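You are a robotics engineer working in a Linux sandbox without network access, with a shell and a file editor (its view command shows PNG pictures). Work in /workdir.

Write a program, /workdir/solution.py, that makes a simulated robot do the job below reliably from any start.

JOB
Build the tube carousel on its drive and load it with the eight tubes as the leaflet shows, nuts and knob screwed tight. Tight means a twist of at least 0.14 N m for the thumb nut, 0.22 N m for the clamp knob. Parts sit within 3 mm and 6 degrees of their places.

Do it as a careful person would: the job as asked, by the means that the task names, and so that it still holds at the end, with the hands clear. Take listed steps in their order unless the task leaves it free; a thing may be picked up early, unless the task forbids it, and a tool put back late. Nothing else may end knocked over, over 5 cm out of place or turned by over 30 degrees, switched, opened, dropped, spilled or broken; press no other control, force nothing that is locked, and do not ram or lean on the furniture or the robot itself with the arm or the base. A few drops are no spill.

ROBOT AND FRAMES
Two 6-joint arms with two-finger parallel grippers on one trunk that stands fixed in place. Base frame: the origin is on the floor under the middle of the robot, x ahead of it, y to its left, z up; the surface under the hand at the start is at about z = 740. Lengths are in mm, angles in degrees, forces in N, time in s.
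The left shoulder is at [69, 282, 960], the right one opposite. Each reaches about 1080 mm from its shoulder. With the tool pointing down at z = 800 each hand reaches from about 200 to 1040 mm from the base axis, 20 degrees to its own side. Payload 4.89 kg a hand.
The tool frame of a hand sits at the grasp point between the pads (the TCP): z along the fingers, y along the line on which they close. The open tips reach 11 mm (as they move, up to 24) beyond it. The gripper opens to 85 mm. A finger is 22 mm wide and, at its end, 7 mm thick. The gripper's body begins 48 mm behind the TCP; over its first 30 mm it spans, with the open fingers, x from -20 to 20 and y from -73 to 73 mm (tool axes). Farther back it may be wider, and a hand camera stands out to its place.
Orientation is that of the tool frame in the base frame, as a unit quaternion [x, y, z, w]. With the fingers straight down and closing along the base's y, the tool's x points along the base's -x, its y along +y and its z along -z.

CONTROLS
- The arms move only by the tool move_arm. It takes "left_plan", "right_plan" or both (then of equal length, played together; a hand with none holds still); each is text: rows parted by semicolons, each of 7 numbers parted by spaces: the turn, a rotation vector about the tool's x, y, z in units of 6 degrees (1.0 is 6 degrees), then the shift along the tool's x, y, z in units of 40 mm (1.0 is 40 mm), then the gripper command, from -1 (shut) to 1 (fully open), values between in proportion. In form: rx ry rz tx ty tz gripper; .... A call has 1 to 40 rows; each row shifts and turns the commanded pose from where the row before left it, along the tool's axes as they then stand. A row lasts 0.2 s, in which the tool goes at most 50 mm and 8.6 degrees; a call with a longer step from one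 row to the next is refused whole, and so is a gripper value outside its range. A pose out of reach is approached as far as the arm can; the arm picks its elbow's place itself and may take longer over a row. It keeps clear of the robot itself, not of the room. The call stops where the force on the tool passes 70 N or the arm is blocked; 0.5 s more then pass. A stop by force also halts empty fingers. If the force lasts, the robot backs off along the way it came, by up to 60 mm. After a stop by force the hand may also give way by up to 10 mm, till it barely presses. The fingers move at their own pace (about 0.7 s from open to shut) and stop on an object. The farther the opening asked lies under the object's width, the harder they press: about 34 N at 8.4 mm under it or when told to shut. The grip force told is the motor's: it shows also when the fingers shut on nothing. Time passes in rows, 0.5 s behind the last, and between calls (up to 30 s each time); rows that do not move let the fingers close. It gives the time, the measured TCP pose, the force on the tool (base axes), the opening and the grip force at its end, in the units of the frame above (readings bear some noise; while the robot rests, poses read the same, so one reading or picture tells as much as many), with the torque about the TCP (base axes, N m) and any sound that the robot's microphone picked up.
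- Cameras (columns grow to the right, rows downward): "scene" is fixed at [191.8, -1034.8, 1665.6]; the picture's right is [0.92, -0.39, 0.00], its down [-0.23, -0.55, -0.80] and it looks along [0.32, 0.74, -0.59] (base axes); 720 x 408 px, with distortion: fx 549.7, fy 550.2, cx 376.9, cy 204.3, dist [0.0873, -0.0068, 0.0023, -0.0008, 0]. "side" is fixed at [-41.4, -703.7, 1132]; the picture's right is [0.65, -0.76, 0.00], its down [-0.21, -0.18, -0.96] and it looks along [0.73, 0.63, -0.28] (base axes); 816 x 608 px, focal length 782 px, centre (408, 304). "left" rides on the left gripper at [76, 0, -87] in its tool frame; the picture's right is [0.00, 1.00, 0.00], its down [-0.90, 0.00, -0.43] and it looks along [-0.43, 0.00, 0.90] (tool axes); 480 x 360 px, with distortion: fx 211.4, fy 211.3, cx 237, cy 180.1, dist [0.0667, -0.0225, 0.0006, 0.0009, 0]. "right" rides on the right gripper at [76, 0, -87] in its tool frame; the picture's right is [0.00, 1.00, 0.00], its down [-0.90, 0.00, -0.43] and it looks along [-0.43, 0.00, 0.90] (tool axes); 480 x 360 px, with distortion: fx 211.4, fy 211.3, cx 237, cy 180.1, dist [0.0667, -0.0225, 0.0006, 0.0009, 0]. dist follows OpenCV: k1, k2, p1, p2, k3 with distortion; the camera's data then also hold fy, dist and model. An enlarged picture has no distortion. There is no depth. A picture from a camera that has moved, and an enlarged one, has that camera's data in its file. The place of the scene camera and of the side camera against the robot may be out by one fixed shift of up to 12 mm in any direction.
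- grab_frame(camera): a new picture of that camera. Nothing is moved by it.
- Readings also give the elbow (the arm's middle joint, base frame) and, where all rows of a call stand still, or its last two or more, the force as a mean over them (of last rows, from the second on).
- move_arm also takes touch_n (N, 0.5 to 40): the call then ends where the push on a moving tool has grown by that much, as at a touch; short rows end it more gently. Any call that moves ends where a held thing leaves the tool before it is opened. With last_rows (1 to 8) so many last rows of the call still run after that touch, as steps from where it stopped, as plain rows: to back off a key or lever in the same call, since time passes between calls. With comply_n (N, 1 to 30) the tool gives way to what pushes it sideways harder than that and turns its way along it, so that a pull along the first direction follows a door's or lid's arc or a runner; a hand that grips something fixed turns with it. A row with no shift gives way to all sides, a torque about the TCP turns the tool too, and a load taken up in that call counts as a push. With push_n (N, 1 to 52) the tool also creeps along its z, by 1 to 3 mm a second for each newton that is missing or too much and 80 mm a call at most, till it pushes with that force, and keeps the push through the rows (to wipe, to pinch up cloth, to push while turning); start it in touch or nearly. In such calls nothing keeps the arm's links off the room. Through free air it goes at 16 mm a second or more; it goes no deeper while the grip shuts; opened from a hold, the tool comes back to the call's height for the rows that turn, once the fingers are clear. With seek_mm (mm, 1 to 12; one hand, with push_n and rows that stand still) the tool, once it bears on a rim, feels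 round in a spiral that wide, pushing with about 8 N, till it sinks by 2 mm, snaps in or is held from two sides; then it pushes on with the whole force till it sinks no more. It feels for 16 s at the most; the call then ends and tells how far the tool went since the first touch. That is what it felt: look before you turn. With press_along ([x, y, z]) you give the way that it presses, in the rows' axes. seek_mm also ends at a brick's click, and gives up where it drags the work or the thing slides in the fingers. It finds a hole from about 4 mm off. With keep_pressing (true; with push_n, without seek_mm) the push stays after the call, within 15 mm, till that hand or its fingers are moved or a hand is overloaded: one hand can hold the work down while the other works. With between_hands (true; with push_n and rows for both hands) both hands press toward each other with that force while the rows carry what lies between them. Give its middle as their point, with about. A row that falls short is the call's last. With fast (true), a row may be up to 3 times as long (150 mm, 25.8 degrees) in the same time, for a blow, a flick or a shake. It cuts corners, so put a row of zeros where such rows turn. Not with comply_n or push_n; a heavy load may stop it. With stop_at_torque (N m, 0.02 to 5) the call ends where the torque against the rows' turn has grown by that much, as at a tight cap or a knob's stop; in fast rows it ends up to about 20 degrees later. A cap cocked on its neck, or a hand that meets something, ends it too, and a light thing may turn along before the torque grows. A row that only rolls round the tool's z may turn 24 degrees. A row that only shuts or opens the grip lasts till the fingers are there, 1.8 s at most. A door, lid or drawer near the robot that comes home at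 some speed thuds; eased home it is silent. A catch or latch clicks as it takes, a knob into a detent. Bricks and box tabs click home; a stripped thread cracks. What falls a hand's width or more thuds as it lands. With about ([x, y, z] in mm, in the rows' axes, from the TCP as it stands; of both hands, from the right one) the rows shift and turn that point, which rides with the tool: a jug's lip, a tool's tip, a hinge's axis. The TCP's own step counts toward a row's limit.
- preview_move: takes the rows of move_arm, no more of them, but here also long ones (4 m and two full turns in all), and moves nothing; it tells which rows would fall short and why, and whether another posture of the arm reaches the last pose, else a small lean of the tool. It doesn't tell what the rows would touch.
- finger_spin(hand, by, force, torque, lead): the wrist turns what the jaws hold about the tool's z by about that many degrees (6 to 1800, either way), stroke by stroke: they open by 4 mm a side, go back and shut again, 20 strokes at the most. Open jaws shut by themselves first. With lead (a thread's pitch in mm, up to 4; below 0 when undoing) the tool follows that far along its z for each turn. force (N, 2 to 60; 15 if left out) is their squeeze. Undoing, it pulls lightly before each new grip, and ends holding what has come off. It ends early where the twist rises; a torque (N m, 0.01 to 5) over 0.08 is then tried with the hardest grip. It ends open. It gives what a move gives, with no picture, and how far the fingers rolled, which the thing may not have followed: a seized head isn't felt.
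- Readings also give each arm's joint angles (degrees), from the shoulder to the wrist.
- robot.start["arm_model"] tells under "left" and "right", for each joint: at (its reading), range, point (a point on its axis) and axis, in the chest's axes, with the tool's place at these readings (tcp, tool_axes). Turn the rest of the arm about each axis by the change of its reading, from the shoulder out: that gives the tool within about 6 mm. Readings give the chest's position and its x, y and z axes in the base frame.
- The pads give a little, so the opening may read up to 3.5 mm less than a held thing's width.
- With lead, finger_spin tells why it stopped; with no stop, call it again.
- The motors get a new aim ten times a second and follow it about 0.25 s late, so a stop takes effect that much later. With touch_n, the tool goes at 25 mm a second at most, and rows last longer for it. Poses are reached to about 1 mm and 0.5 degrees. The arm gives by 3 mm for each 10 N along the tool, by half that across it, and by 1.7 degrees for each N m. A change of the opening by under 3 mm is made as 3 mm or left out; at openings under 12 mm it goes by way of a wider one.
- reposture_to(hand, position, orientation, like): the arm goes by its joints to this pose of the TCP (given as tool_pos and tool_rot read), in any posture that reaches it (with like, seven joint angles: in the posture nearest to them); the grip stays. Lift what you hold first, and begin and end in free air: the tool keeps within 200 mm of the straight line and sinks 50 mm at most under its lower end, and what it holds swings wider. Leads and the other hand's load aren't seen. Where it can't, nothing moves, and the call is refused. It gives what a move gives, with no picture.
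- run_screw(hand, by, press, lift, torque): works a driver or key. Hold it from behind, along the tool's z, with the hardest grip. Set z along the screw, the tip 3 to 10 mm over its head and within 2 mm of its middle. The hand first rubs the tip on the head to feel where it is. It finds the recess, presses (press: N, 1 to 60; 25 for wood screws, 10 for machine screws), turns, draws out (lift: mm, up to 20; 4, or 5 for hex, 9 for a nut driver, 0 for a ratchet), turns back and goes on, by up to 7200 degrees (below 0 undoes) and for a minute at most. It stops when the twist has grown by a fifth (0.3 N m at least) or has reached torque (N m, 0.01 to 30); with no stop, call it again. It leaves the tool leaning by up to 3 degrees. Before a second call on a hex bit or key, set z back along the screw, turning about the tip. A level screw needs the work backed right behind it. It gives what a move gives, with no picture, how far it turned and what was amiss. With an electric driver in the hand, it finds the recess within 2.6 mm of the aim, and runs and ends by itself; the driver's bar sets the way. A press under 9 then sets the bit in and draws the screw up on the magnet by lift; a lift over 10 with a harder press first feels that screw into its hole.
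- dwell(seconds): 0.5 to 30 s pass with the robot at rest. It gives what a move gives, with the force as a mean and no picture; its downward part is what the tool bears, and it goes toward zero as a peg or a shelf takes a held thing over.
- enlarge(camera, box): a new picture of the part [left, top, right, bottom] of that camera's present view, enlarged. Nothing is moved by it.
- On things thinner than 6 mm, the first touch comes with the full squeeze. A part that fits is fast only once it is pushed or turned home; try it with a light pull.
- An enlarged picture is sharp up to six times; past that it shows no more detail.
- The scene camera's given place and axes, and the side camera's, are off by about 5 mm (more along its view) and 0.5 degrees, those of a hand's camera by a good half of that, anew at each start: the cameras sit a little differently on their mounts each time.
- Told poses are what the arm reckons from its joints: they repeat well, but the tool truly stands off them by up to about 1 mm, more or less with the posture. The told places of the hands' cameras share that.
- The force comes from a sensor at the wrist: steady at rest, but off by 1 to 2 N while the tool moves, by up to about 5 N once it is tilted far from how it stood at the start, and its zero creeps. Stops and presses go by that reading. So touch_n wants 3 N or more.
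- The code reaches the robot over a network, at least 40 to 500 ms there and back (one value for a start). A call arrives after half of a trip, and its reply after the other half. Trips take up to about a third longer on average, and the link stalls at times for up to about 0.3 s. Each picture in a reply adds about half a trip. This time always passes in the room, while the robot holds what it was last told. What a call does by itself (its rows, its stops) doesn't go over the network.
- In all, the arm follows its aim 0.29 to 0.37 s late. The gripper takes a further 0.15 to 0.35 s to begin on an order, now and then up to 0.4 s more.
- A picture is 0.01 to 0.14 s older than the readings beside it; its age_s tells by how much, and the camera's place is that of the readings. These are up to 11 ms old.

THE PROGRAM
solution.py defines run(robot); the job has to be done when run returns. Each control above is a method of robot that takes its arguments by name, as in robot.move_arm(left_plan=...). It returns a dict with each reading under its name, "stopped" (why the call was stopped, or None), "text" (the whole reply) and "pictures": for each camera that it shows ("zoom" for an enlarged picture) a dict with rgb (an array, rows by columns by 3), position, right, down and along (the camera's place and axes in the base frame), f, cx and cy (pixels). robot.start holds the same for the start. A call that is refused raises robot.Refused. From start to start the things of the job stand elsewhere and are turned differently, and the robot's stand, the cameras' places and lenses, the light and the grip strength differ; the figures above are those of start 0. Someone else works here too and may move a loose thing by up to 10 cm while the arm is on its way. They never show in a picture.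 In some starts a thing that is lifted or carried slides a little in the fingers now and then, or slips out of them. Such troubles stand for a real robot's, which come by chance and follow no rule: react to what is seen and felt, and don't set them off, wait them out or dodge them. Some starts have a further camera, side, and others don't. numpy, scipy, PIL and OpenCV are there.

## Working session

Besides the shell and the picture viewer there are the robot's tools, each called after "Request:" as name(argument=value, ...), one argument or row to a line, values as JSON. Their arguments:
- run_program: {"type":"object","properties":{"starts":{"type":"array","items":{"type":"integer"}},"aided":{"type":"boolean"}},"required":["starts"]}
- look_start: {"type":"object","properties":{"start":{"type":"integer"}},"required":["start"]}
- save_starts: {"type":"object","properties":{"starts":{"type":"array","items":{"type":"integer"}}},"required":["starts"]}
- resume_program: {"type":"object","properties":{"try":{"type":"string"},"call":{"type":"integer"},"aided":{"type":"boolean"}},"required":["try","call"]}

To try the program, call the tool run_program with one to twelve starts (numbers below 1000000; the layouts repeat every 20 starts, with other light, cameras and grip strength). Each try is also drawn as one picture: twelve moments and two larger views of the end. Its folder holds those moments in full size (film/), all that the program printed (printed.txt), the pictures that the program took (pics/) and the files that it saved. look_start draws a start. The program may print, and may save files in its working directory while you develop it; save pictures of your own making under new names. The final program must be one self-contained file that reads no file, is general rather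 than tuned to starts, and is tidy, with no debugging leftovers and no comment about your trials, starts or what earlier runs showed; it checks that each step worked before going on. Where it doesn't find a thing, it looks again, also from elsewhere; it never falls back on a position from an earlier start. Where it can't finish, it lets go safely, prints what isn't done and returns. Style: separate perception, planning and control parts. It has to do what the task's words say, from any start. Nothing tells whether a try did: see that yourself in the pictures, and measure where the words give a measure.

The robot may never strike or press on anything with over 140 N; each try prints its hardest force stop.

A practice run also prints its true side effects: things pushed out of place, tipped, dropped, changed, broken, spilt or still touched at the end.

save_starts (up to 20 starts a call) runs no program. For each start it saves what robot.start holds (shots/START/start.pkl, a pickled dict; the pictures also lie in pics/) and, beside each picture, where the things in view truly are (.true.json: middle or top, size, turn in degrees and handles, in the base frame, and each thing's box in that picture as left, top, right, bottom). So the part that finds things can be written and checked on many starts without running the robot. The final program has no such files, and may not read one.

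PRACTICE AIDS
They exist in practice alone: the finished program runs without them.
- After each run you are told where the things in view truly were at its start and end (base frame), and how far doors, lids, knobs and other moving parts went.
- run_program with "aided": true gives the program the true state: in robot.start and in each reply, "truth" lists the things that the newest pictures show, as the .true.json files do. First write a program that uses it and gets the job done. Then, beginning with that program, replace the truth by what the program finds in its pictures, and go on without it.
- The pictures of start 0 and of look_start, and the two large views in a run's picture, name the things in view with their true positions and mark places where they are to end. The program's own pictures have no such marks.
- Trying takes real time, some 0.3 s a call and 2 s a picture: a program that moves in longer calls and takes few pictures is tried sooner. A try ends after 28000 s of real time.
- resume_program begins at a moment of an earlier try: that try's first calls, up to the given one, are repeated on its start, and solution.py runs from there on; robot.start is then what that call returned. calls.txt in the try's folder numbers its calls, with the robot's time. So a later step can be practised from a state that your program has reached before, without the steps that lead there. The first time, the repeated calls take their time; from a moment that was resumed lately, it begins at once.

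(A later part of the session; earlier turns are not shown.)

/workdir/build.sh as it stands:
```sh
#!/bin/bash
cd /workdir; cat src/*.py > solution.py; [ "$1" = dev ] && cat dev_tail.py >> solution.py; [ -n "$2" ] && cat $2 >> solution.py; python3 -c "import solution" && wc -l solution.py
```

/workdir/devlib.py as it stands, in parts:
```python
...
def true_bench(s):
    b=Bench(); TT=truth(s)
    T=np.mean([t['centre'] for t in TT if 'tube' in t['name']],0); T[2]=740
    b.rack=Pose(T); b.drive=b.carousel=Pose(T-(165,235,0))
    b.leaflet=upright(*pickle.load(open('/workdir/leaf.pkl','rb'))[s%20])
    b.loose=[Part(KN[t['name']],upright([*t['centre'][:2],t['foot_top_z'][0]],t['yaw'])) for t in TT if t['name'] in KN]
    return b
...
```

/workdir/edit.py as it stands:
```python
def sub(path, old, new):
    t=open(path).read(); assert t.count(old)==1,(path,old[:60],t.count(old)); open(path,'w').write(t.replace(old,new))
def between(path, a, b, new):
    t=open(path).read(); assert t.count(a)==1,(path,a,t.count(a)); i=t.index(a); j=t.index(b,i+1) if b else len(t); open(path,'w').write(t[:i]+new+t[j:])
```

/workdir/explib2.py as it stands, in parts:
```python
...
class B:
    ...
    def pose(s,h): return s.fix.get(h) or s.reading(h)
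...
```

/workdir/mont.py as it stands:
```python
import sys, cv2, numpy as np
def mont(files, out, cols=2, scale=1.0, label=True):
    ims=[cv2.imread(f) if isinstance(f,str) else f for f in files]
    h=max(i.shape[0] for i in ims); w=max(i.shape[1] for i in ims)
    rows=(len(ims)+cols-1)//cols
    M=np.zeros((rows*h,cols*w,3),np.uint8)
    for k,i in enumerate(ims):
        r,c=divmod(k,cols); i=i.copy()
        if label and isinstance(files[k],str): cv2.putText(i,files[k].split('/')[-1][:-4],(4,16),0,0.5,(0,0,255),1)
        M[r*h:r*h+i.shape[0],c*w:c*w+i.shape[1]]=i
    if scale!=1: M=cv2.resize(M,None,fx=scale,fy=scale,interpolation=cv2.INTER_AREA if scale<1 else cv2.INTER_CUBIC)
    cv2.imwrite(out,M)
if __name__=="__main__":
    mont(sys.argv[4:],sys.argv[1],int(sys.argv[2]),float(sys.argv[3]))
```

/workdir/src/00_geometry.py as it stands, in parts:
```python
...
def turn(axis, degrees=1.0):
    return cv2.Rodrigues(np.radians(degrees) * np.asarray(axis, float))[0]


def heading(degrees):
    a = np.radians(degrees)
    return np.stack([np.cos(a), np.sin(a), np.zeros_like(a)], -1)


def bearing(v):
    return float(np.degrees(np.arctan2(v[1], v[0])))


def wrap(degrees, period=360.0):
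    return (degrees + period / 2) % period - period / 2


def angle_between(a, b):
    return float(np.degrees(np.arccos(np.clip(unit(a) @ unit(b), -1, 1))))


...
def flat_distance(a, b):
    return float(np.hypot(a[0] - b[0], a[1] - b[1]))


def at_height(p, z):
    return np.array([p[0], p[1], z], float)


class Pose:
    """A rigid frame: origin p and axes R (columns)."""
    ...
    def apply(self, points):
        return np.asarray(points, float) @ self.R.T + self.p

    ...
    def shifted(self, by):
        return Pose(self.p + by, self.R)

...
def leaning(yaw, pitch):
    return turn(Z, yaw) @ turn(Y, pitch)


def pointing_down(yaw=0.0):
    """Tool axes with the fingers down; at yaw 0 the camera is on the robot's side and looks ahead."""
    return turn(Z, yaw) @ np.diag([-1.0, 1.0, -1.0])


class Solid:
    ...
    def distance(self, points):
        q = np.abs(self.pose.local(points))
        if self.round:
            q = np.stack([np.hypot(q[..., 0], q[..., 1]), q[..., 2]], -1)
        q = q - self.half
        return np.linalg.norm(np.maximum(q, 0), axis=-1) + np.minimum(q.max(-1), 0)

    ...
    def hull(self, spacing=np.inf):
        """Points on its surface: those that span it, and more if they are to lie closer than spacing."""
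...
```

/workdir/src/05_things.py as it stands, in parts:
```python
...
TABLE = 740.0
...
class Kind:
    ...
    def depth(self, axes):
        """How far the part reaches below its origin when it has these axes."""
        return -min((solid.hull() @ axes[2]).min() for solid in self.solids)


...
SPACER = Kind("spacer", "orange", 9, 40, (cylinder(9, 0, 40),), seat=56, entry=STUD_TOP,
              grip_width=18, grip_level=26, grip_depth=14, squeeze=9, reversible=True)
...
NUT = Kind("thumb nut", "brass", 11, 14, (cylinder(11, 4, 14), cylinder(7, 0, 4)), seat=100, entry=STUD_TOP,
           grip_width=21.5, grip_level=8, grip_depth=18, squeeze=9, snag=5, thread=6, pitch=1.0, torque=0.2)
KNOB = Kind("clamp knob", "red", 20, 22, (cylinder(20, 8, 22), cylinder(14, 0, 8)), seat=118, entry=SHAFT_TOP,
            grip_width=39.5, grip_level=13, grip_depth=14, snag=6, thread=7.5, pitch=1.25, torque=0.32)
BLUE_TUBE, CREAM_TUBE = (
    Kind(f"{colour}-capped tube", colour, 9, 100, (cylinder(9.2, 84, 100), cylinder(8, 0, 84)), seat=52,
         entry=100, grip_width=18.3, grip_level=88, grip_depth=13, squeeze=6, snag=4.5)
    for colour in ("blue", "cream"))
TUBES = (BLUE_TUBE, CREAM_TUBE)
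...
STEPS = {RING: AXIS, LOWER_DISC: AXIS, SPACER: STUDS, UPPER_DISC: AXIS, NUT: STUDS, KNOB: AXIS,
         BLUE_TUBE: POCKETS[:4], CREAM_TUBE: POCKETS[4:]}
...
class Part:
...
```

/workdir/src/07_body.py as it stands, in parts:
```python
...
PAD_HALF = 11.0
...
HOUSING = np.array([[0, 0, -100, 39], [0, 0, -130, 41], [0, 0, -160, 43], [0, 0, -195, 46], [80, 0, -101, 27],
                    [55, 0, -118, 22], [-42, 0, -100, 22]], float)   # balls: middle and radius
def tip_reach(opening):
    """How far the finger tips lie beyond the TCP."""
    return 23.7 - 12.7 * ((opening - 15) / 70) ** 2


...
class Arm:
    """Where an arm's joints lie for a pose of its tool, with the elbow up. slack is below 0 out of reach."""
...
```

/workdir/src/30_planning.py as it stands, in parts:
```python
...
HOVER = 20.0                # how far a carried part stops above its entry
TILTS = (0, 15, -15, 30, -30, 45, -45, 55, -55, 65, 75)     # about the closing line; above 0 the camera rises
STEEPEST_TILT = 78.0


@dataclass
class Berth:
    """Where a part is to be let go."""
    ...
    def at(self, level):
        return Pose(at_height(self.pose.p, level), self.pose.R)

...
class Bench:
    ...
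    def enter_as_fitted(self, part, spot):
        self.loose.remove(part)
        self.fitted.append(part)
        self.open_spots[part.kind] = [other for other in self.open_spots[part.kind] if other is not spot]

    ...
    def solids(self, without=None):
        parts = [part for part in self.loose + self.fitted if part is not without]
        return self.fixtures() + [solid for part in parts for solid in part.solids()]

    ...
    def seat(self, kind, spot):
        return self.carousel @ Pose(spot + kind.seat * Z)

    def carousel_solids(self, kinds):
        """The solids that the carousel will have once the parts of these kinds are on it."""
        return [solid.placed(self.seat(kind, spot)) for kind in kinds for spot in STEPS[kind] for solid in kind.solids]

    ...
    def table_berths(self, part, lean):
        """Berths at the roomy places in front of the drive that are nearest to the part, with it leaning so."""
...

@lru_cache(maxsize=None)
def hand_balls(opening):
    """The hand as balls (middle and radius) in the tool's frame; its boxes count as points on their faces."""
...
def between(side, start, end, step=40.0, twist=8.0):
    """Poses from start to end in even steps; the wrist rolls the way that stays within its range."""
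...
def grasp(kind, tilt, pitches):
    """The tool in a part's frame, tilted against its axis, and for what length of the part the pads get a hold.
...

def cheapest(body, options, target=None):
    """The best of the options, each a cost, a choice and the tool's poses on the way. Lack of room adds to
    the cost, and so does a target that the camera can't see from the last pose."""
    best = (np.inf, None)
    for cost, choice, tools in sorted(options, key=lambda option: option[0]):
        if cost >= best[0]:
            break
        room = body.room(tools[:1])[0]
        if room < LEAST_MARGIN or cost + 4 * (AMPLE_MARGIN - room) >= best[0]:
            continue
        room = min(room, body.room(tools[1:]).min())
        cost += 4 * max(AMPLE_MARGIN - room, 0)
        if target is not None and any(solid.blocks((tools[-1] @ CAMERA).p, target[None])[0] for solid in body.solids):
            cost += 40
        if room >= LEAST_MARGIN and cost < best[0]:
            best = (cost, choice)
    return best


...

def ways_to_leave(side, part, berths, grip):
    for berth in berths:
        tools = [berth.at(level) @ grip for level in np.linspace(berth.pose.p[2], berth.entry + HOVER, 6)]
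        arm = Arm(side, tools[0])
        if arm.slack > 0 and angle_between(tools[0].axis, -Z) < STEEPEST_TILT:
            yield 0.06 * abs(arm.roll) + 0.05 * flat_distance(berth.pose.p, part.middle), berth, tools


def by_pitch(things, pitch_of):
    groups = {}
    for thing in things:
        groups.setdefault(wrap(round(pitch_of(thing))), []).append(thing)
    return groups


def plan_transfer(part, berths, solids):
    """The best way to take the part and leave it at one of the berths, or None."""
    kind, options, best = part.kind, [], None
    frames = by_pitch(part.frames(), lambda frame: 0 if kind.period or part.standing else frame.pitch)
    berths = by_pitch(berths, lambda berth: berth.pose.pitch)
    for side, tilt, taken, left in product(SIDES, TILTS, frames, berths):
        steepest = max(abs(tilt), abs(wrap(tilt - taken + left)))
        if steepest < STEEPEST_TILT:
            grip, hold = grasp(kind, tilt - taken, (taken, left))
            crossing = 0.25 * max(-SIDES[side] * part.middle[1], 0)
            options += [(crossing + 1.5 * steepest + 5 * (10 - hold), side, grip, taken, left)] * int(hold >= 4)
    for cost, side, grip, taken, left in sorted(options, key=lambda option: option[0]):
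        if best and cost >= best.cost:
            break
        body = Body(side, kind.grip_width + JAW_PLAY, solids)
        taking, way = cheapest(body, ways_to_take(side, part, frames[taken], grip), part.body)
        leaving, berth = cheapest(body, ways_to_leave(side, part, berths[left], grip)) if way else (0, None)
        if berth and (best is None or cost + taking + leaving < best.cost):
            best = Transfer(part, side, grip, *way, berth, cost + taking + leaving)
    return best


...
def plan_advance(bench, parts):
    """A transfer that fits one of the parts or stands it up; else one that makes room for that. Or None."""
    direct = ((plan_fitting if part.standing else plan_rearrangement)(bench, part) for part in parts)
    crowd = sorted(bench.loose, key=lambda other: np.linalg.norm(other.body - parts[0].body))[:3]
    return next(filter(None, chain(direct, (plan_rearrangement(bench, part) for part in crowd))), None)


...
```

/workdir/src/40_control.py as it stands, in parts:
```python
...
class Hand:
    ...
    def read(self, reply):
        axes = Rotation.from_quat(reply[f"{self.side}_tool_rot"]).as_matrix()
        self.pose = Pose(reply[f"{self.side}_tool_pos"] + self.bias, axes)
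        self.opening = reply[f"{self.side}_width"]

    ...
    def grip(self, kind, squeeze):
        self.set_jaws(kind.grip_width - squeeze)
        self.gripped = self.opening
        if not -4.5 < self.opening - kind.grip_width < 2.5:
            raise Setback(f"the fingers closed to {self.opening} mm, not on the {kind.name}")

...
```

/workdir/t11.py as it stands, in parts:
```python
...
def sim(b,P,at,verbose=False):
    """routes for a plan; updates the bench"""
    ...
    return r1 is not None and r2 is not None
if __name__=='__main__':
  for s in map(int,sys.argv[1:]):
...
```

```bash
cd /workdir && cat > t19.py <<'EOF'
import sys; argv=sys.argv[1:]; sys.argv=sys.argv[:1]+['a','b']
exec(open('t11.py').read().replace("__name__=='__main__'","0"))
rng=np.random.default_rng(int(argv[0])); N=int(argv[1]); near=len(argv)>2
cases=[(NUT,49),(NUT,90),(NUT,180),(SPACER,90),(BLUE_TUBE,90),(KNOB,180),(KNOB,90),(NUT,0)]
for i in range(N):
    kind,lean=cases[i%len(cases)]; s=int(rng.integers(20)); b=true_bench(s)
    for k in list(STEPS)[:list(STEPS).index(kind)]:
        b.loose=[p for p in b.loose if p.kind is not k]
        for spot in list(b.open_spots[k]):
            p=Part(k,b.seat(k,spot)); b.loose.append(p); b.enter_as_fitted(p,spot)
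    b.loose=[p for p in b.loose if p.kind is not kind or kind in TUBES]
    while 1:
        R=leaning(rng.uniform(0,360),lean); c=b.drive.p+(heading(rng.uniform(0,360))*rng.uniform(80,115) if near else np.r_[rng.uniform(-300,200),rng.uniform(-400,400),0])
        part=Part(kind,Pose(at_height(c-R[:,2]*kind.height/2,TABLE+kind.depth(R)),R))
        if min(x.distance(part.hull(5)).min() for x in b.solids())>0.2: break
    b.loose.append(part); print('case',i,'start',s,kind.name,lean,(c-b.drive.p)[:2].round(),'az %.0f'%bearing(R[:,2]),'gap %.0f'%min(x.distance(part.hull(5)).min() for x in b.solids(part))); at={}
    n0=len(b.open_spots[kind])
    for _ in range(5):
        if len(b.open_spots[kind])<n0: break
        t=time.time(); P=plan_advance(b,[b.loose[-1]])
        if P is None: print('   NONE %.1fs'%(time.time()-t)); break
        if P.berth.spot is not None and P.cost<80: break
        print('   %.1fs'%(time.time()-t),end=''); sim(b,P,at,True)
EOF
time python3 t19.py 0 16
```

```text
case 0 start 17 thumb nut 49 [-280. -387.] az 97 gap 363
   0.1s   thumb nut [ 335. -352.] lean 49>-0 table right tilt 45>4 roll 68>2 cost 82 [ 0.  0. 45.] [[811], [786]] 0.0s
case 1 start 12 thumb nut 90 [156.  85.] az -67 gap 8
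   2.4s   cream-capped tube [755. 150.] lean 0>-0 table left tilt 0>0 roll -34>-0 cost 12 [ 0.  0. 45.] [[890], [921, 921, 861]] 0.6s
case 2 start 19 thumb nut 180 [ 129. -373.] az 1 gap 45
   0.3s   thumb nut [ 743. -383.] lean 180>180 table right tilt 0>0 roll -6>-7 cost 28 [ 0.  0. 45.] [[811], [786]] 0.1s
   0.4s   thumb nut [ 554. -350.] lean 180>180 table right tilt 0>0 roll -7>-7 cost 18 [ 0.  0. 45.] [[811], [786]] 0.0s
   0.4s   thumb nut [ 554. -350.] lean 180>180 table right tilt 0>0 roll -7>-7 cost 18 [ 0.  0. 45.] [[811], [786]] 0.0s
   0.4s   thumb nut [ 554. -350.] lean 180>180 table right tilt 0>0 roll -7>-7 cost 18 [ 0.  0. 45.] [[811], [786]] 0.0s
   0.3s   thumb nut [ 554. -350.] lean 180>180 table right tilt 0>0 roll -7>-7 cost 18 [ 0.  0. 45.] [[811], [786]] 0.0s
case 3 start 14 spacer 90 [-212.  291.] az -97 gap 237
   0.2s   spacer [404. 300.] lean 90>-0 table left tilt 45>45 roll 119>-0 cost 75 [ 0.  0. 45.] [[811], [795]] 0.0s
case 4 start 0 blue-capped tube 90 [ -89. -377.] az 108 gap 214
   0.1s   blue-capped tube [ 591. -435.] lean 90>-0 table right tilt 45>45 roll -83>4 cost 75 [ 0.  0. 45.] [[811], [857]] 0.1s
case 5 start 10 clamp knob 180 [ 35. 118.] az 45 gap 23
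   0.7s   clamp knob [649. 108.] lean 180>-90 table left tilt 45>45 roll -90>7 cost 79 [ 0.  0. 45.] [[810], [817, 817, 787]] 0.5s
   0.2s   clamp knob [565. 170.] lean 90>-0 table left tilt 45>45 roll 14>7 cost 69 [ 0.  0. 45.] [[814], [785]] 0.2s
case 6 start 5 clamp knob 90 [199. 385.] az 138 gap 25
   0.3s   clamp knob [821. 367.] lean 90>-90 table left tilt 0>0 roll -49>-5 cost 19 [ 0.  0. 45.] [[1060, 849, 819], [854, 854, 794]] 0.5s
   0.1s   clamp knob [565. 330.] lean 90>-0 table left tilt 45>45 roll -6>-3 cost 68 [ 0.  0. 45.] [[814], [785]] 0.1s
case 7 start 12 thumb nut 0 [ 25. 151.] az 0 gap 62
case 8 start 14 thumb nut 49 [-57. 312.] az 112 gap 166
   0.2s   thumb nut [559. 297.] lean 49>-0 table left tilt 15>34 roll -79>-2 cost 59 [ 0.  0. 45.] [[813], [788]] 0.1s
case 9 start 7 thumb nut 90 [-121.   57.] az -24 gap 40
   0.4s   thumb nut [536. 100.] lean 90>90 table left tilt 15>15 roll -4>7 cost 25 [ 0.  0. 45.] [[813], [788]] 0.1s
   0.2s   thumb nut [497. 102.] lean 90>90 table left tilt 0>0 roll 7>7 cost 1 [ 0.  0. 45.] [[814], [789]] 0.0s
   0.2s   thumb nut [497. 102.] lean 90>90 table left tilt 0>0 roll 7>7 cost 1 [ 0.  0. 45.] [[814], [789]] 0.0s
   0.2s   thumb nut [497. 102.] lean 90>90 table left tilt 0>0 roll 7>7 cost 1 [ 0.  0. 45.] [[814], [789]] 0.0s
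   0.2s   thumb nut [497. 102.] lean 90>90 table left tilt 0>0 roll 7>7 cost 1 [ 0.  0. 45.] [[814], [789]] 0.0s
case 10 start 5 thumb nut 180 [-131.  -87.] az -146 gap 51
   0.5s   thumb nut [483. -97.] lean 180>180 table right tilt 0>0 roll -4>5 cost 20 [ 0.  0. 45.] [[811], [786]] 0.1s
   0.5s   thumb nut [454. -90.] lean 180>180 table right tilt 0>0 roll 5>5 cost 18 [ 0.  0. 45.] [[811], [786]] 0.0s
   0.5s   thumb nut [454. -90.] lean 180>180 table right tilt 0>0 roll 5>5 cost 18 [ 0.  0. 45.] [[811], [786]] 0.0s
   0.5s   thumb nut [454. -90.] lean 180>180 table right tilt 0>0 roll 5>5 cost 18 [ 0.  0. 45.] [[811], [786]] 0.0s
   0.5s   thumb nut [454. -90.] lean 180>180 table right tilt 0>0 roll 5>5 cost 18 [ 0.  0. 45.] [[811], [786]] 0.0s
case 11 start 6 spacer 90 [-186.   99.] az -40 gap 97
   0.5s   spacer [412. 101.] lean 90>-0 table left tilt 30>60 roll -16>21 cost 93 [ 0.  0. 45.] [[813], [793]] 0.1s
case 12 start 0 blue-capped tube 90 [  94. -209.] az -60 gap 14
   0.7s   blue-capped tube [ 733. -175.] lean 90>-90 table right tilt 30>30 roll 110>-6 cost 93 [ 0.  0. 45.] [[813], [788]] 0.2s
   0.1s   blue-capped tube [ 654. -210.] lean 90>-0 table right tilt 45>45 roll -9>4 cost 68 [ 0.  0. 45.] [[811], [857]] 0.2s
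case 13 start 1 clamp knob 180 [-271. -131.] az -44 gap 189
   0.3s   clamp knob [393. -91.] lean 180>90 table right tilt 45>45 roll 1>-14 cost 69 [ 0.  0. 45.] [[810], [787]] 0.1s
   0.1s   clamp knob [ 393. -103.] lean 90>-0 table right tilt 45>45 roll -6>-13 cost 69 [ 0.  0. 45.] [[814], [785]] 0.1s
case 14 start 11 clamp knob 90 [  98. -215.] az 162 gap 35
   0.2s   clamp knob [ 773. -229.] lean 90>-0 table right tilt 45>45 roll -22>-3 cost 77 [ 0.  0. 45.] [[814], [785]] 0.2s
case 15 start 3 thumb nut 0 [ -98. -241.] az 0 gap 158
real	0m25.476s
user	0m24.831s
sys	0m0.214s
```

```bash
cd /workdir && python3 - <<'EOF'
exec(open('devlib.py').read())
def clear(kind,g,pitch):
    R=turn(Y,pitch); tool=Pose(kind.depth(R)*Z,R)@g
    h=tool.apply(HOUSING[:,:3])[:,2]-HOUSING[:,3]
    return '%5.1f(%d)'%(h.min(),h.argmin())
for a,b in ((-90,0),(90,0),(-180,90),(-180,-90)):
  for t in range(-75,80,5):
    e=wrap(t-a+b)
    if abs(e)<80:
        g,h=grasp(NUT,t-a,(a,b)); print(a,b,'t',t,'end',e,'hold',h,clear(NUT,g,a),clear(NUT,g,b))
EOF
```

```text
-90 0 t -75 end 15.0 hold 7.0 -58.7(4)  85.5(0)
-90 0 t -70 end 20.0 hold 6.0 -46.7(4)  83.4(0)
-90 0 t -65 end 25.0 hold 5.0 -34.5(4)  79.2(6)
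-90 0 t -60 end 30.0 hold 4.0 -22.0(4)  72.2(6)
-90 0 t -55 end 35.0 hold 3.5  -9.5(4)  64.1(6)
-90 0 t -50 end 40.0 hold 2.5   3.0(4)  55.4(6)
-90 0 t -45 end 45.0 hold 3.0  14.8(4)  45.7(6)
-90 0 t -40 end 50.0 hold 3.0  26.5(4)  36.2(6)
-90 0 t -35 end 55.0 hold 4.0  37.9(4)  25.8(6)
-90 0 t -30 end 60.0 hold 4.5  48.8(4)  15.6(6)
-90 0 t -25 end 65.0 hold 6.5  59.3(4)   4.8(6)
-90 0 t -20 end 70.0 hold 10.0  69.2(4)  -6.6(6)
-90 0 t -15 end 75.0 hold 10.0  78.0(4) -17.5(6)
90 0 t 15 end -75.0 hold 10.0  86.0(0) -59.0(4)
90 0 t 20 end -70.0 hold 10.0  83.4(0) -47.0(4)
90 0 t 25 end -65.0 hold 7.5  79.2(6) -34.2(4)
90 0 t 30 end -60.0 hold 4.5  72.2(6) -21.8(4)
90 0 t 35 end -55.0 hold 4.0  64.1(6)  -9.8(4)
90 0 t 40 end -50.0 hold 3.0  55.4(6)   2.7(4)
90 0 t 45 end -45.0 hold 3.5  45.7(6)  14.6(4)
90 0 t 50 end -40.0 hold 3.0  36.2(6)  26.7(4)
90 0 t 55 end -35.0 hold 3.5  25.8(6)  38.1(4)
90 0 t 60 end -30.0 hold 4.0  15.6(6)  49.1(4)
90 0 t 65 end -25.0 hold 5.0   4.8(6)  59.0(4)
90 0 t 70 end -20.0 hold 6.0  -6.6(6)  69.0(4)
90 0 t 75 end -15.0 hold 7.5 -17.5(6)  77.7(4)
-180 90 t 15 end -75.0 hold 3.5  85.5(0) -59.0(4)
-180 90 t 20 end -70.0 hold 2.0  83.4(0) -47.0(4)
-180 90 t 25 end -65.0 hold 0.0  73.2(6) -38.2(4)
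-180 90 t 30 end -60.0 hold 0.0  65.2(6) -25.8(4)
-180 90 t 35 end -55.0 hold 0.0  56.6(6) -13.3(4)
-180 90 t 40 end -50.0 hold 0.0  47.4(6)  -0.8(4)
-180 90 t 45 end -45.0 hold 0.0  37.7(6)  11.6(4)
-180 90 t 50 end -40.0 hold 0.0  27.7(6)  23.7(4)
-180 90 t 55 end -35.0 hold 0.0  17.3(6)  35.6(4)
-180 90 t 60 end -30.0 hold 0.0   6.6(6)  47.1(4)
-180 90 t 65 end -25.0 hold 3.5   4.8(6)  59.0(4)
-180 90 t 70 end -20.0 hold 6.5  -6.6(6)  69.0(4)
-180 90 t 75 end -15.0 hold 6.5 -17.5(6)  79.7(4)
-180 -90 t -75 end 15.0 hold 6.5 -59.0(4)  87.2(0)
-180 -90 t -70 end 20.0 hold 6.0 -47.0(4)  83.6(0)
-180 -90 t -65 end 25.0 hold 2.5 -34.2(4)  79.5(6)
-180 -90 t -60 end 30.0 hold 0.0 -30.8(4)  70.0(6)
-180 -90 t -55 end 35.0 hold 0.0 -18.3(4)  61.3(6)
-180 -90 t -50 end 40.0 hold 0.0  -5.8(4)  52.2(6)
-180 -90 t -45 end 45.0 hold 0.0   6.6(4)  42.5(6)
-180 -90 t -40 end 50.0 hold 0.0  18.7(4)  32.4(6)
-180 -90 t -35 end 55.0 hold 0.0  30.6(4)  22.0(6)
-180 -90 t -30 end 60.0 hold 0.0  42.1(4)  11.4(6)
-180 -90 t -25 end 65.0 hold 0.0  53.0(4)   0.6(6)
-180 -90 t -20 end 70.0 hold 2.0  69.0(4)  -6.3(6)
-180 -90 t -15 end 75.0 hold 3.0  77.7(4) -17.3(6)
```

```bash
cd /workdir && cat > /tmp/e3.py <<'EOF'
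from edit import *
f='src/30_planning.py'
between(f,'@lru_cache(maxsize=None)\ndef grasp(','def cheapest(','''def grasp(kind, tilt, taken, left):
    """The tool in the frame of a part that has the pitch taken and is to be left with another one, and for what
    length of the part the pads get a hold. They stay off the ground at the first pitch, and nearly so at the last."""
    axes, tip = turn(Y, tilt - taken) @ pointing_down(), tip_reach(kind.grip_width)
    ticks = np.arange(-16, 16.1, 0.5)
    shifts = np.stack(np.meshgrid(ticks, [0], ticks), -1).reshape(-1, 3)
    origins = kind.grip_level * Z - kind.grip_depth * axes[:, 2] + shifts
    middle, half = kind.solids[0].pose.p[2], kind.solids[0].half[1]
    contact = (np.arange(middle - half + 0.25, middle + half, 0.5)[:, None] * Z - origins[:, None]) @ axes
    on_pads = (np.abs(contact[..., 0]) < PAD_HALF - 1) & (np.abs(contact[..., 2] - tip + 19) < 18)
    tips = origins[:, None] + np.array([(-PAD_HALF, 0, tip), (PAD_HALF, 0, tip)]) @ axes.T
    first, last = (np.maximum(kind.floor + TIP_ROOM - kind.depth(ground) - (tips @ ground[2]).min(1), 0)
                   for ground in (turn(Y, taken), turn(Y, left)))
    hold = np.minimum(0.5 * on_pads.sum(1), 10) * (first == 0) * (last < LONGEST_FALL)
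    best = np.argmax(hold - 0.15 * np.linalg.norm(shifts, axis=1) - 0.3 * last)
    return Pose(origins[best], axes), hold[best]


''')
sub(f,'''STEEPEST_TILT = 78.0
''','''STEEPEST_TILT = 78.0
TIP_ROOM = 2.25             # between the finger tips and the ground
LONGEST_FALL = 6.0          # of a part that is let go where the finger tips would touch the table before it does
''')
sub(f,'grasp(kind, tilt - taken, (taken, left))','grasp(kind, tilt, taken, left)')
sub(f,'TILTS = (0, 15, -15, 30, -30, 45, -45, 55, -55, 65, 75)     #','TILTS = (0, 15, -15, 25, -25, 35, -35, 45, -45, 55, 65)     #')
between(f,'def ways_to_leave(','def by_pitch(','''def ways_to_leave(side, part, berths, grip):
    tips = grip.apply([(x, 0, tip_reach(part.kind.grip_width)) for x in (-PAD_HALF, PAD_HALF)])
    for berth in berths:
        fall = max(TABLE + TIP_ROOM - berth.pose.apply(tips)[:, 2].min(), 0)
        berth = replace(berth, pose=berth.pose.shifted(fall * Z), entry=berth.entry + fall)
        tools = [berth.at(level) @ grip for level in np.linspace(berth.pose.p[2], berth.entry + HOVER, 6)]
        arm = Arm(side, tools[0])
        if arm.slack > 0 and angle_between(tools[0].axis, -Z) < STEEPEST_TILT:
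            yield 0.06 * abs(arm.roll) + 0.05 * flat_distance(berth.pose.p, part.middle) + 3 * fall, berth, tools


''')
sub(f,'''    crowd = sorted(bench.loose, key=lambda other: np.linalg.norm(other.body - parts[0].body))[:3]
''','''    crowd = parts + [other for other in bench.loose if other not in parts
                     and other.solids()[0].distance(parts[0].body) < 60]
''')
EOF
PYTHONPATH=. python3 /tmp/e3.py; sed -i 's/grasp(k,0,(0,0))/grasp(k,0,0,0)/' t*.py; python3 - <<'EOF'
exec(open('devlib.py').read())
def clear(kind,g,pitch):
    R=turn(Y,pitch); tool=Pose(kind.depth(R)*Z,R)@g
    h=tool.apply(HOUSING[:,:3])[:,2]-HOUSING[:,3]
    return 'housing %5.1f tips %.1f'%(h.min(),tool.apply([(x,0,tip_reach(kind.grip_width)) for x in (-11,11)])[:,2].min())
for a,b in ((-90,0),(90,0),(-180,90),(-180,-90)):
  for t in TILTS:
    e=wrap(t-a+b)
    if abs(e)<80:
        g,h=grasp(NUT,t,a,b); print(a,b,'t',t,'end',e,'hold',h,clear(NUT,g,a),'|',clear(NUT,g,b))
EOF
time python3 t19.py 0 16 | grep -A4 "nut"|cut -c1-170
```

```text
-90 0 t -15 end 75.0 hold 10.0 housing  78.0 tips 2.5 | housing -17.5 tips 2.4
-90 0 t -25 end 65.0 hold 10.0 housing  59.3 tips 2.5 | housing   1.3 tips -0.8
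-90 0 t -35 end 55.0 hold 10.0 housing  37.9 tips 2.4 | housing  19.8 tips -3.7
-90 0 t -45 end 45.0 hold 9.0 housing  14.8 tips 2.5 | housing  39.7 tips -3.7
90 0 t 15 end -75.0 hold 10.0 housing  86.0 tips 2.8 | housing -59.0 tips 2.4
90 0 t 25 end -65.0 hold 10.0 housing  79.2 tips 2.3 | housing -36.7 tips 0.2
90 0 t 35 end -55.0 hold 10.0 housing  64.1 tips 2.6 | housing -15.8 tips -3.7
90 0 t 45 end -45.0 hold 9.5 housing  45.7 tips 2.3 | housing   8.6 tips -3.7
90 0 t 55 end -35.0 hold 9.5 housing  25.8 tips 2.3 | housing  32.1 tips -3.4
90 0 t 65 end -25.0 hold 10.0 housing   4.8 tips 2.7 | housing  54.0 tips -2.7
-180 90 t 15 end -75.0 hold 4.5 housing  85.5 tips 2.3 | housing -62.5 tips -1.1
-180 90 t 25 end -65.0 hold 4.0 housing  79.2 tips 2.3 | housing -39.7 tips -2.8
-180 90 t 35 end -55.0 hold 4.0 housing  64.1 tips 2.6 | housing -15.8 tips -3.7
-180 90 t 45 end -45.0 hold 5.5 housing  45.7 tips 2.3 | housing   8.6 tips -3.7
-180 90 t 55 end -35.0 hold 6.5 housing  25.8 tips 2.3 | housing  33.6 tips -1.9
-180 90 t 65 end -25.0 hold 6.0 housing   4.8 tips 2.7 | housing  58.0 tips 1.3
-180 -90 t -15 end 75.0 hold 4.5 housing  77.7 tips 2.3 | housing -21.3 tips -1.3
-180 -90 t -25 end 65.0 hold 4.0 housing  59.0 tips 2.3 | housing  -0.9 tips -3.1
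-180 -90 t -35 end 55.0 hold 3.5 housing  38.1 tips 2.6 | housing  20.0 tips -3.5
-180 -90 t -45 end 45.0 hold 5.0 housing  14.6 tips 2.3 | housing  40.0 tips -3.5
case 0 start 17 thumb nut 49 [-280. -387.] az 97 gap 363
   0.2s   thumb nut [ 335. -352.] lean 49>-0 table right tilt 45>4 roll 68>2 cost 79 [ 0.  0. 45.] [[812], [786]] 0.0s
case 1 start 12 thumb nut 90 [156.  85.] az -67 gap 8
   NONE 3.6s
case 2 start 19 thumb nut 180 [ 129. -373.] az 1 gap 45
   0.9s   thumb nut [ 743. -383.] lean 180>-90 table right tilt 45>45 roll -6>-4 cost 119 [ 0.  0. 45.] [[811], [786]] 0.0s
   0.2s   thumb nut [ 561. -352.] lean 90>-0 table right tilt 45>45 roll -9>-4 cost 91 [ 0.  0. 45.] [[817], [786]] 0.0s
case 3 start 14 spacer 90 [-212.  291.] az -97 gap 237
   0.3s   spacer [404. 300.] lean 90>-0 table left tilt 45>45 roll 119>-0 cost 75 [ 0.  0. 45.] [[811], [795]] 0.0s
case 4 start 0 blue-capped tube 90 [ -89. -377.] az 108 gap 214
   0.2s   blue-capped tube [ 591. -435.] lean 90>-0 table right tilt 45>45 roll -83>4 cost 75 [ 0.  0. 45.] [[811], [857]] 0.1s
--
case 7 start 12 thumb nut 0 [ 25. 151.] az 0 gap 62
case 8 start 14 thumb nut 49 [-57. 312.] az 112 gap 166
   0.3s   thumb nut [559. 297.] lean 49>-0 table left tilt 25>24 roll -83>-2 cost 53 [ 0.  0. 45.] [[813], [788]] 0.1s
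case 9 start 7 thumb nut 90 [-121.   57.] az -24 gap 40
   0.6s   thumb nut [536. 100.] lean 90>90 table left tilt 15>15 roll -4>7 cost 25 [ 0.  0. 45.] [[813], [788]] 0.1s
   0.5s   thumb nut [497. 102.] lean 90>90 table left tilt 0>0 roll 7>7 cost 1 [ 0.  0. 45.] [[814], [789]] 0.1s
   0.5s   thumb nut [497. 102.] lean 90>90 table left tilt 0>0 roll 7>7 cost 1 [ 0.  0. 45.] [[814], [789]] 0.0s
   0.5s   thumb nut [497. 102.] lean 90>90 table left tilt 0>0 roll 7>7 cost 1 [ 0.  0. 45.] [[814], [789]] 0.0s
   0.5s   thumb nut [497. 102.] lean 90>90 table left tilt 0>0 roll 7>7 cost 1 [ 0.  0. 45.] [[814], [789]] 0.0s
case 10 start 5 thumb nut 180 [-131.  -87.] az -146 gap 51
   1.2s   thumb nut [483. -97.] lean 180>-90 table right tilt 45>45 roll -4>-55 cost 114 [ 0.  0. 45.] [[811], [786]] 0.1s
   0.6s   thumb nut [458. -96.] lean 90>-0 table right tilt 45>45 roll 69>6 cost 92 [ 0.  0. 45.] [[841, 841, 817], [786]] 0.3s
case 11 start 6 spacer 90 [-186.   99.] az -40 gap 97
   0.7s   spacer [412. 101.] lean 90>-0 table left tilt 35>55 roll -16>25 cost 85 [ 0.  0. 45.] [[812], [794]] 0.1s
case 12 start 0 blue-capped tube 90 [  94. -209.] az -60 gap 14
   1.1s   blue-capped tube [ 733. -175.] lean 90>-90 table right tilt 25>25 roll 111>-6 cost 88 [ 0.  0. 45.] [[813], [788]] 0.2s
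--
case 15 start 3 thumb nut 0 [ -98. -241.] az 0 gap 158
real	0m31.838s
user	0m30.691s
sys	0m0.715s
```

```bash
cd /workdir && cat > /tmp/e4.py <<'EOF'
from edit import *
f='src/30_planning.py'
between(f,'    def table_berths(','@lru_cache(maxsize=None)\ndef hand_balls','''    def table_berths(self, part, lean):
        """Berths at the roomy places in front of the drive that are nearest to the part, where it leans so. Its
        top doesn't face the drive, as a hand has to come from that side to stand it up."""
        kind = part.kind
        ahead, aside = np.meshgrid(np.arange(-260, -40, 20.0), np.arange(-340, 341, 20.0))
        spots = self.drive.apply(np.stack([ahead, aside, 0 * ahead], -1).reshape(-1, 3))
        solids = self.solids(without=part if abs(part.lean - lean) > 20 else None) + self.carousel_solids(STEPS)
        room = np.min([solid.distance(spots + z * Z) for solid in solids for z in (0, 50)], 0)
        room -= max(kind.radius, kind.height / 2 if lean else 0)
        merit = 10 * np.minimum(room, 65) - np.linalg.norm(spots - part.middle, axis=1)
        berths = []
        for _ in range(3):
            spot = spots[merit.argmax()]
            merit[np.linalg.norm(spots - spot, axis=1) < 110] = -np.inf
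            for axes in (leaning(yaw, pitch) for pitch in {lean, -lean} for yaw in range(0, 360, 15)):
                level = TABLE + kind.depth(axes)
                if axes[:, 2] @ self.drive.R[:, 0] < 0.1:
                    berths.append(Berth(Pose(at_height(spot - kind.height / 2 * axes[:, 2], level), axes), level))
        return berths


''')
EOF
PYTHONPATH=. python3 /tmp/e4.py; (python3 t19.py 1 24 > /tmp/a.txt &  python3 t19.py 2 16 near > /tmp/b.txt; wait); cut -c1-150 /tmp/a.txt /tmp/b.txt | sed 's/\[ *0\. *0\. 45\.\]//'
```

```text
case 0 start 9 thumb nut 49 [-228.  359.] az -18 gap 227
   0.4s   thumb nut [381. 351.] lean 49>-0 table left tilt 25>24 roll -20>85 cost 55  [[813], [788]] 0.0s
case 1 start 10 thumb nut 90 [-88. 262.] az 112 gap 179
   0.5s   thumb nut [528. 246.] lean 90>-0 table left tilt 45>45 roll 93>5 cost 94  [[811], [786]] 0.1s
case 2 start 5 thumb nut 180 [-286.  203.] az -162 gap 240
   0.5s   thumb nut [328. 193.] lean 180>-90 table left tilt 45>45 roll 98>1 cost 117  [[811], [786]] 0.1s
   0.5s   thumb nut [361. 188.] lean 90>-0 table right tilt 45>45 roll 99>7 cost 142  [[817], [786]] 0.1s
case 3 start 8 spacer 90 [-135.  231.] az -166 gap 158
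   0.3s   spacer [548. 225.] lean 90>-0 table left tilt 45>45 roll 11>8 cost 69  [[811], [795]] 0.1s
case 4 start 2 blue-capped tube 90 [-233.  -78.] az 163 gap 112
   0.2s   blue-capped tube [479. -52.] lean 90>-0 table right tilt 45>45 roll -63>-1 cost 72  [[811], [857]] 0.1s
case 5 start 6 clamp knob 180 [-169.  200.] az 73 gap 140
   0.4s   clamp knob [445. 190.] lean 180>-90 table left tilt 45>45 roll 33>-1 cost 71  [[810], [787]] 0.1s
   0.2s   clamp knob [465. 187.] lean 90>-0 table left tilt 25>65 roll -2>13 cost 99  [[817], [781]] 0.1s
case 6 start 1 clamp knob 90 [190. 369.] az 175 gap 9
   NONE 1.9s
case 7 start 5 thumb nut 0 [ -29. -178.] az 0 gap 87
case 8 start 14 thumb nut 49 [ -42. -307.] az -11 gap 203
   0.2s   thumb nut [ 567. -316.] lean 49>-0 table right tilt 25>24 roll -5>3 cost 49  [[813], [788]] 0.0s
case 9 start 3 thumb nut 90 [88. 90.] az -136 gap 17
   NONE 3.3s
case 10 start 15 thumb nut 180 [ 21. 282.] az 22 gap 89
   0.9s   thumb nut [635. 272.] lean 180>-90 table left tilt 45>45 roll -6>1 cost 114  [[811], [786]] 0.1s
   0.2s   thumb nut [561. 270.] lean 90>-0 table left tilt 45>45 roll 2>1 cost 91  [[817], [786]] 0.1s
case 11 start 18 spacer 90 [-170.  272.] az -147 gap 211
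   0.3s   spacer [461. 273.] lean 90>-0 table left tilt 45>45 roll 50>1 cost 71  [[811], [795]] 0.0s
case 12 start 11 blue-capped tube 90 [  77. -282.] az -176 gap 15
   0.2s   blue-capped tube [ 790. -288.] lean 90>-0 table right tilt 45>45 roll 5>0 cost 75  [[811], [841, 857, 857]] 0.3s
case 13 start 10 clamp knob 180 [ 42. 230.] az -65 gap 59
   0.5s   clamp knob [656. 220.] lean 180>-90 table left tilt 45>45 roll 1>-3 cost 72  [[810], [787]] 0.2s
   0.2s   clamp knob [565. 207.] lean 90>-0 table left tilt 45>45 roll -7>-3 cost 68  [[814], [785]] 0.2s
case 14 start 17 clamp knob 90 [-204. -335.] az -71 gap 275
   0.2s   clamp knob [ 406. -284.] lean 90>-0 table right tilt 45>45 roll -35>-84 cost 75  [[814], [785]] 0.0s
case 15 start 3 thumb nut 0 [-163. -394.] az 0 gap 322
case 16 start 16 thumb nut 49 [ 118. -174.] az -101 gap 41
   0.5s   thumb nut [ 783. -129.] lean 49>-0 table right tilt 25>24 roll 74>-11 cost 62  [[813], [788]] 0.1s
case 17 start 12 thumb nut 90 [ 20. 244.] az 77 gap 88
   1.3s   thumb nut [632. 227.] lean 90>-0 table left tilt 35>55 roll -116>23 cost 113  [[813], [784]] 0.2s
case 18 start 19 thumb nut 180 [-59. 316.] az 54 gap 168
   0.4s   thumb nut [555. 306.] lean 180>-90 table left tilt 45>45 roll 8>-1 cost 111  [[811], [786]] 0.2s
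   0.3s   thumb nut [561. 310.] lean 90>-0 table left tilt 45>45 roll -3>-1 cost 91  [[817], [786]] 0.1s
case 19 start 19 spacer 90 [  -5. -380.] az 152 gap 106
   0.3s   spacer [ 626. -400.] lean 90>-0 table right tilt 45>45 roll -9>-9 cost 72  [[811], [795]] 0.1s
case 20 start 9 blue-capped tube 90 [-177.  215.] az -122 gap 157
   0.2s   blue-capped tube [463. 247.] lean 90>-0 table left tilt 45>45 roll 102>-2 cost 74  [[811], [857]] 0.1s
case 21 start 13 clamp knob 180 [ 116. -350.] az 76 gap 38
   0.4s   clamp knob [ 730. -360.] lean 180>-90 table right tilt 45>45 roll -7>4 cost 76  [[810], [787]] 0.1s
   0.2s   clamp knob [ 565. -350.] lean 90>-0 table right tilt 35>55 roll 9>-3 cost 83  [[816], [784]] 0.1s
case 22 start 15 clamp knob 90 [-112. -147.] az 59 gap 72
   1.0s   clamp knob [ 496. -166.] lean 90>90 table right tilt 0>0 roll 43>69 cost 12  [[819], [794]] 0.1s
   0.2s   clamp knob [ 394. -161.] lean 90>-0 table right tilt 45>45 roll 40>-46 cost 73  [[814], [785]] 0.1s
case 23 start 16 thumb nut 0 [-211.  -83.] az 0 gap 121
case 0 start 16 thumb nut 49 [-12. -86.] az -144 gap 1
   NONE 4.6s
case 1 start 5 thumb nut 90 [-16. 102.] az 20 gap 16
   NONE 3.5s
case 2 start 6 thumb nut 180 [-94.  42.] az 54 gap 13
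   6.6s   thumb nut [520.  32.] lean 180>-90 table left tilt 45>45 roll 6>16 cost 153 [-42.  16.  45.] [[811], [846, 846, 786]] 0.3s
   0.7s   thumb nut [521. 152.] lean 90>-0 table left tilt 45>45 roll 36>17 cost 94  [[817], [786]] 0.1s
case 3 start 11 spacer 90 [-76. -85.] az 152 gap 3
   NONE 5.4s
case 4 start 17 blue-capped tube 90 [ 96. -47.] az 107 gap 4
   NONE 4.1s
case 5 start 13 clamp knob 180 [-25. 109.] az -139 gap 14
   2.6s   clamp knob [589.  99.] lean 180>-90 table left tilt 45>45 roll -73>16 cost 91 [-8. 44. 45.] [[810], [817, 817, 787]] 0.4s
   0.3s   clamp knob [545. 153.] lean 90>-0 table left tilt 45>45 roll 35>16 cost 71  [[842, 842, 814], [815, 815, 785]] 0.8s
case 6 start 9 clamp knob 90 [25. 96.] az 21 gap 5
   NONE 3.4s
case 7 start 19 thumb nut 0 [-55. -97.] az 0 gap 11
   11.4s   thumb nut [ 559. -107.] lean 0>-0  right tilt 35>35 roll 84>7 cost 113 [ -0. -32.  45.] [[813], [880, 903, 903]] 0.4s
case 8 start 18 thumb nut 49 [108.  37.] az -74 gap 27
   NONE 4.4s
case 9 start 17 thumb nut 90 [ 44. -89.] az -70 gap 5
   1.6s   thumb nut [656. -42.] lean 90>-0 table right tilt 45>45 roll -70>-3 cost 153 [ 15. -42.  45.] [[811], [816, 816, 786]] 0.3s
case 10 start 11 thumb nut 180 [100. -16.] az 146 gap 19
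   8.5s   thumb nut [764. -26.] lean 180>180 table right tilt 25>25 roll -32>-5 cost 127 [20. -7. 45.] [[1060, 873, 813], [908, 908, 788]] 0.9s
   0.6s   thumb nut [604. 150.] lean 180>-90 table left tilt 45>45 roll -1>16 cost 111  [[811], [786]] 0.2s
   0.7s   thumb nut [611. 152.] lean 90>-0 table left tilt 45>45 roll 31>16 cost 93  [[841, 841, 817], [846, 846, 786]] 0.6s
case 11 start 15 spacer 90 [107.  30.] az -12 gap 15
   2.4s   spacer [701.  24.] lean 90>90 table left tilt 15>15 roll 8>-69 cost 72  [[1060, 843, 813], None] 8.3s
   0.4s   spacer [554. 190.] lean 90>-0 table left tilt 45>45 roll 78>-2 cost 72  [[811], [795]] 0.2s
case 12 start 12 blue-capped tube 90 [  54. -100.] az 24 gap 9
   NONE 2.7s
case 13 start 11 clamp knob 180 [  26. -102.] az 5 gap 7
   2.3s   clamp knob [ 690. -112.] lean 180>-90 table right tilt 45>45 roll 98>-5 cost 94 [  4. -45.  45.] [[810], [817, 817, 787]] 0.3s
   0.3s   clamp knob [ 615. -190.] lean 90>-0 table right tilt 45>45 roll -10>-5 cost 68  [[814], [785]] 0.1s
case 14 start 10 clamp knob 90 [-20.  95.] az -108 gap 4
   1.6s   clamp knob [597.  95.] lean 90>-90 table left tilt 45>45 roll 69>17 cost 134 [14. 43. 45.] [[814], [819, 819, 789]] 0.3s
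   0.3s   clamp knob [525. 153.] lean 90>-0 table left tilt 45>45 roll 36>17 cost 71  [[814], [785]] 0.2s
case 15 start 18 thumb nut 0 [ 4. 96.] az 0 gap 10
   11.2s   thumb nut [618.  86.] lean 0>-0  left tilt 35>35 roll -76>-5 cost 124 [-3. 31. 45.] [[813], [880, 903, 903]] 0.5s
```

```bash
cd /workdir
(python3 t11.py 1 2 3 4 5 6 7 8 9 > /tmp/a.txt &  python3 t11.py 10 11 12 13 14 15 16 17 18 19 > /tmp/b.txt; wait); cat /tmp/a.txt /tmp/b.txt | sed 's/\[ *0\. *0\. 45\.\]//' | grep -v "total" | cut -c1-150; ./build.sh dev
```

```text
start 1
   spacer [702. 555.] lean 0>-0  left tilt 25>25 roll 31>5 cost 72  [[823], [801, 801, 891, 913, 913]] 0.8s
   spacer [995. 331.] lean 0>-0  left tilt 15>15 roll -20>-23 cost 86  [[915, 884, 824], [852, 852, 912, 914, 914]] 0.9s
start 2
   thrust ring [487. 322.] lean 0>-0  left tilt 0>0 roll 7>6 cost 62  [[809], [836, 836, 926, 926, 916]] 0.4s
   spacer [635. 521.] lean 0>-0  left tilt 15>15 roll 22>43 cost 60  [[824], [802, 802, 922, 922, 914]] 0.7s
start 3
   thrust ring [604. 420.] lean 0>-0  left tilt 15>15 roll 7>-3 cost 84  [[810], [863, 863, 923, 923, 917]] 0.5s
start 4
start 5
   thrust ring [591. 387.] lean 0>-0  left tilt 0>0 roll -3>-3 cost 65  [[809], [861, 861, 921, 921, 916]] 0.5s
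   spacer [925. 163.] lean 0>-0  left tilt 15>15 roll 51>-5 cost 65  [[1004, 1004, 824], [952, 952, 914]] 1.6s
start 6
start 7
   thumb nut [757.  73.] lean 0>-0 table left tilt 0>0 roll 11>-0 cost 37  [[931, 931, 811], [906, 906, 786]] 1.1s
start 8
   spacer [974.  71.] lean 0>-0  left tilt 35>35 roll 136>26 cost 108 [-18.  26.  45.] [[939, 882, 822], [889, 912, 912]] 1.1s
   upper disc [ 699. -195.] lean 0>-0  right tilt 0>0 roll -1>-24 cost 27  [[814], None] 5.4s
start 9
   spacer [636. 478.] lean 0>-0  left tilt 15>15 roll -103>34 cost 73  [[824], [802, 802, 892, 914, 914]] 1.0s
start 10
   spacer [860. 436.] lean 0>-0  left tilt 15>15 roll 23>49 cost 63  [[915, 914, 824], [952, 952, 914]] 1.5s
start 11
start 12
start 13
   upper disc [ 651. -197.] lean 0>-0  right tilt 0>0 roll -5>-25 cost 27  [[915, 844, 814], None] 5.0s
start 14
   upper disc [ 644. -177.] lean 0>-0  right tilt 0>0 roll 1>-25 cost 28  [[814], None] 5.2s
start 15
   lower disc [345. 252.] lean 0>-0  left tilt 15>15 roll 17>24 cost 69  [[831], [884, 884, 944, 944, 938]] 0.4s
start 16
   thrust ring [462. 354.] lean 0>-0  left tilt 0>0 roll -2>6 cost 63  [[809], [836, 836, 926, 926, 916]] 0.5s
   spacer [805. 157.] lean 0>-0  left tilt 0>0 roll 108>33 cost 61  [[939, 855, 825], [922, 922, 915]] 0.9s
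start 17
   spacer [925. 324.] lean 0>-0  left tilt 15>15 roll -37>-22 cost 67  [[915, 884, 824], [922, 922, 914]] 1.0s
start 18
   thumb nut [730.   4.] lean 0>-0  right tilt 15>15 roll -11>3 cost 63 [12.  2. 45.] [[921, 872, 812], [880, 902, 902]] 0.8s
start 19
   upper disc [ 619. -179.] lean 0>-0  right tilt 0>0 roll -86>-25 cost 31  [[814], None] 4.9s
1902 solution.py
```

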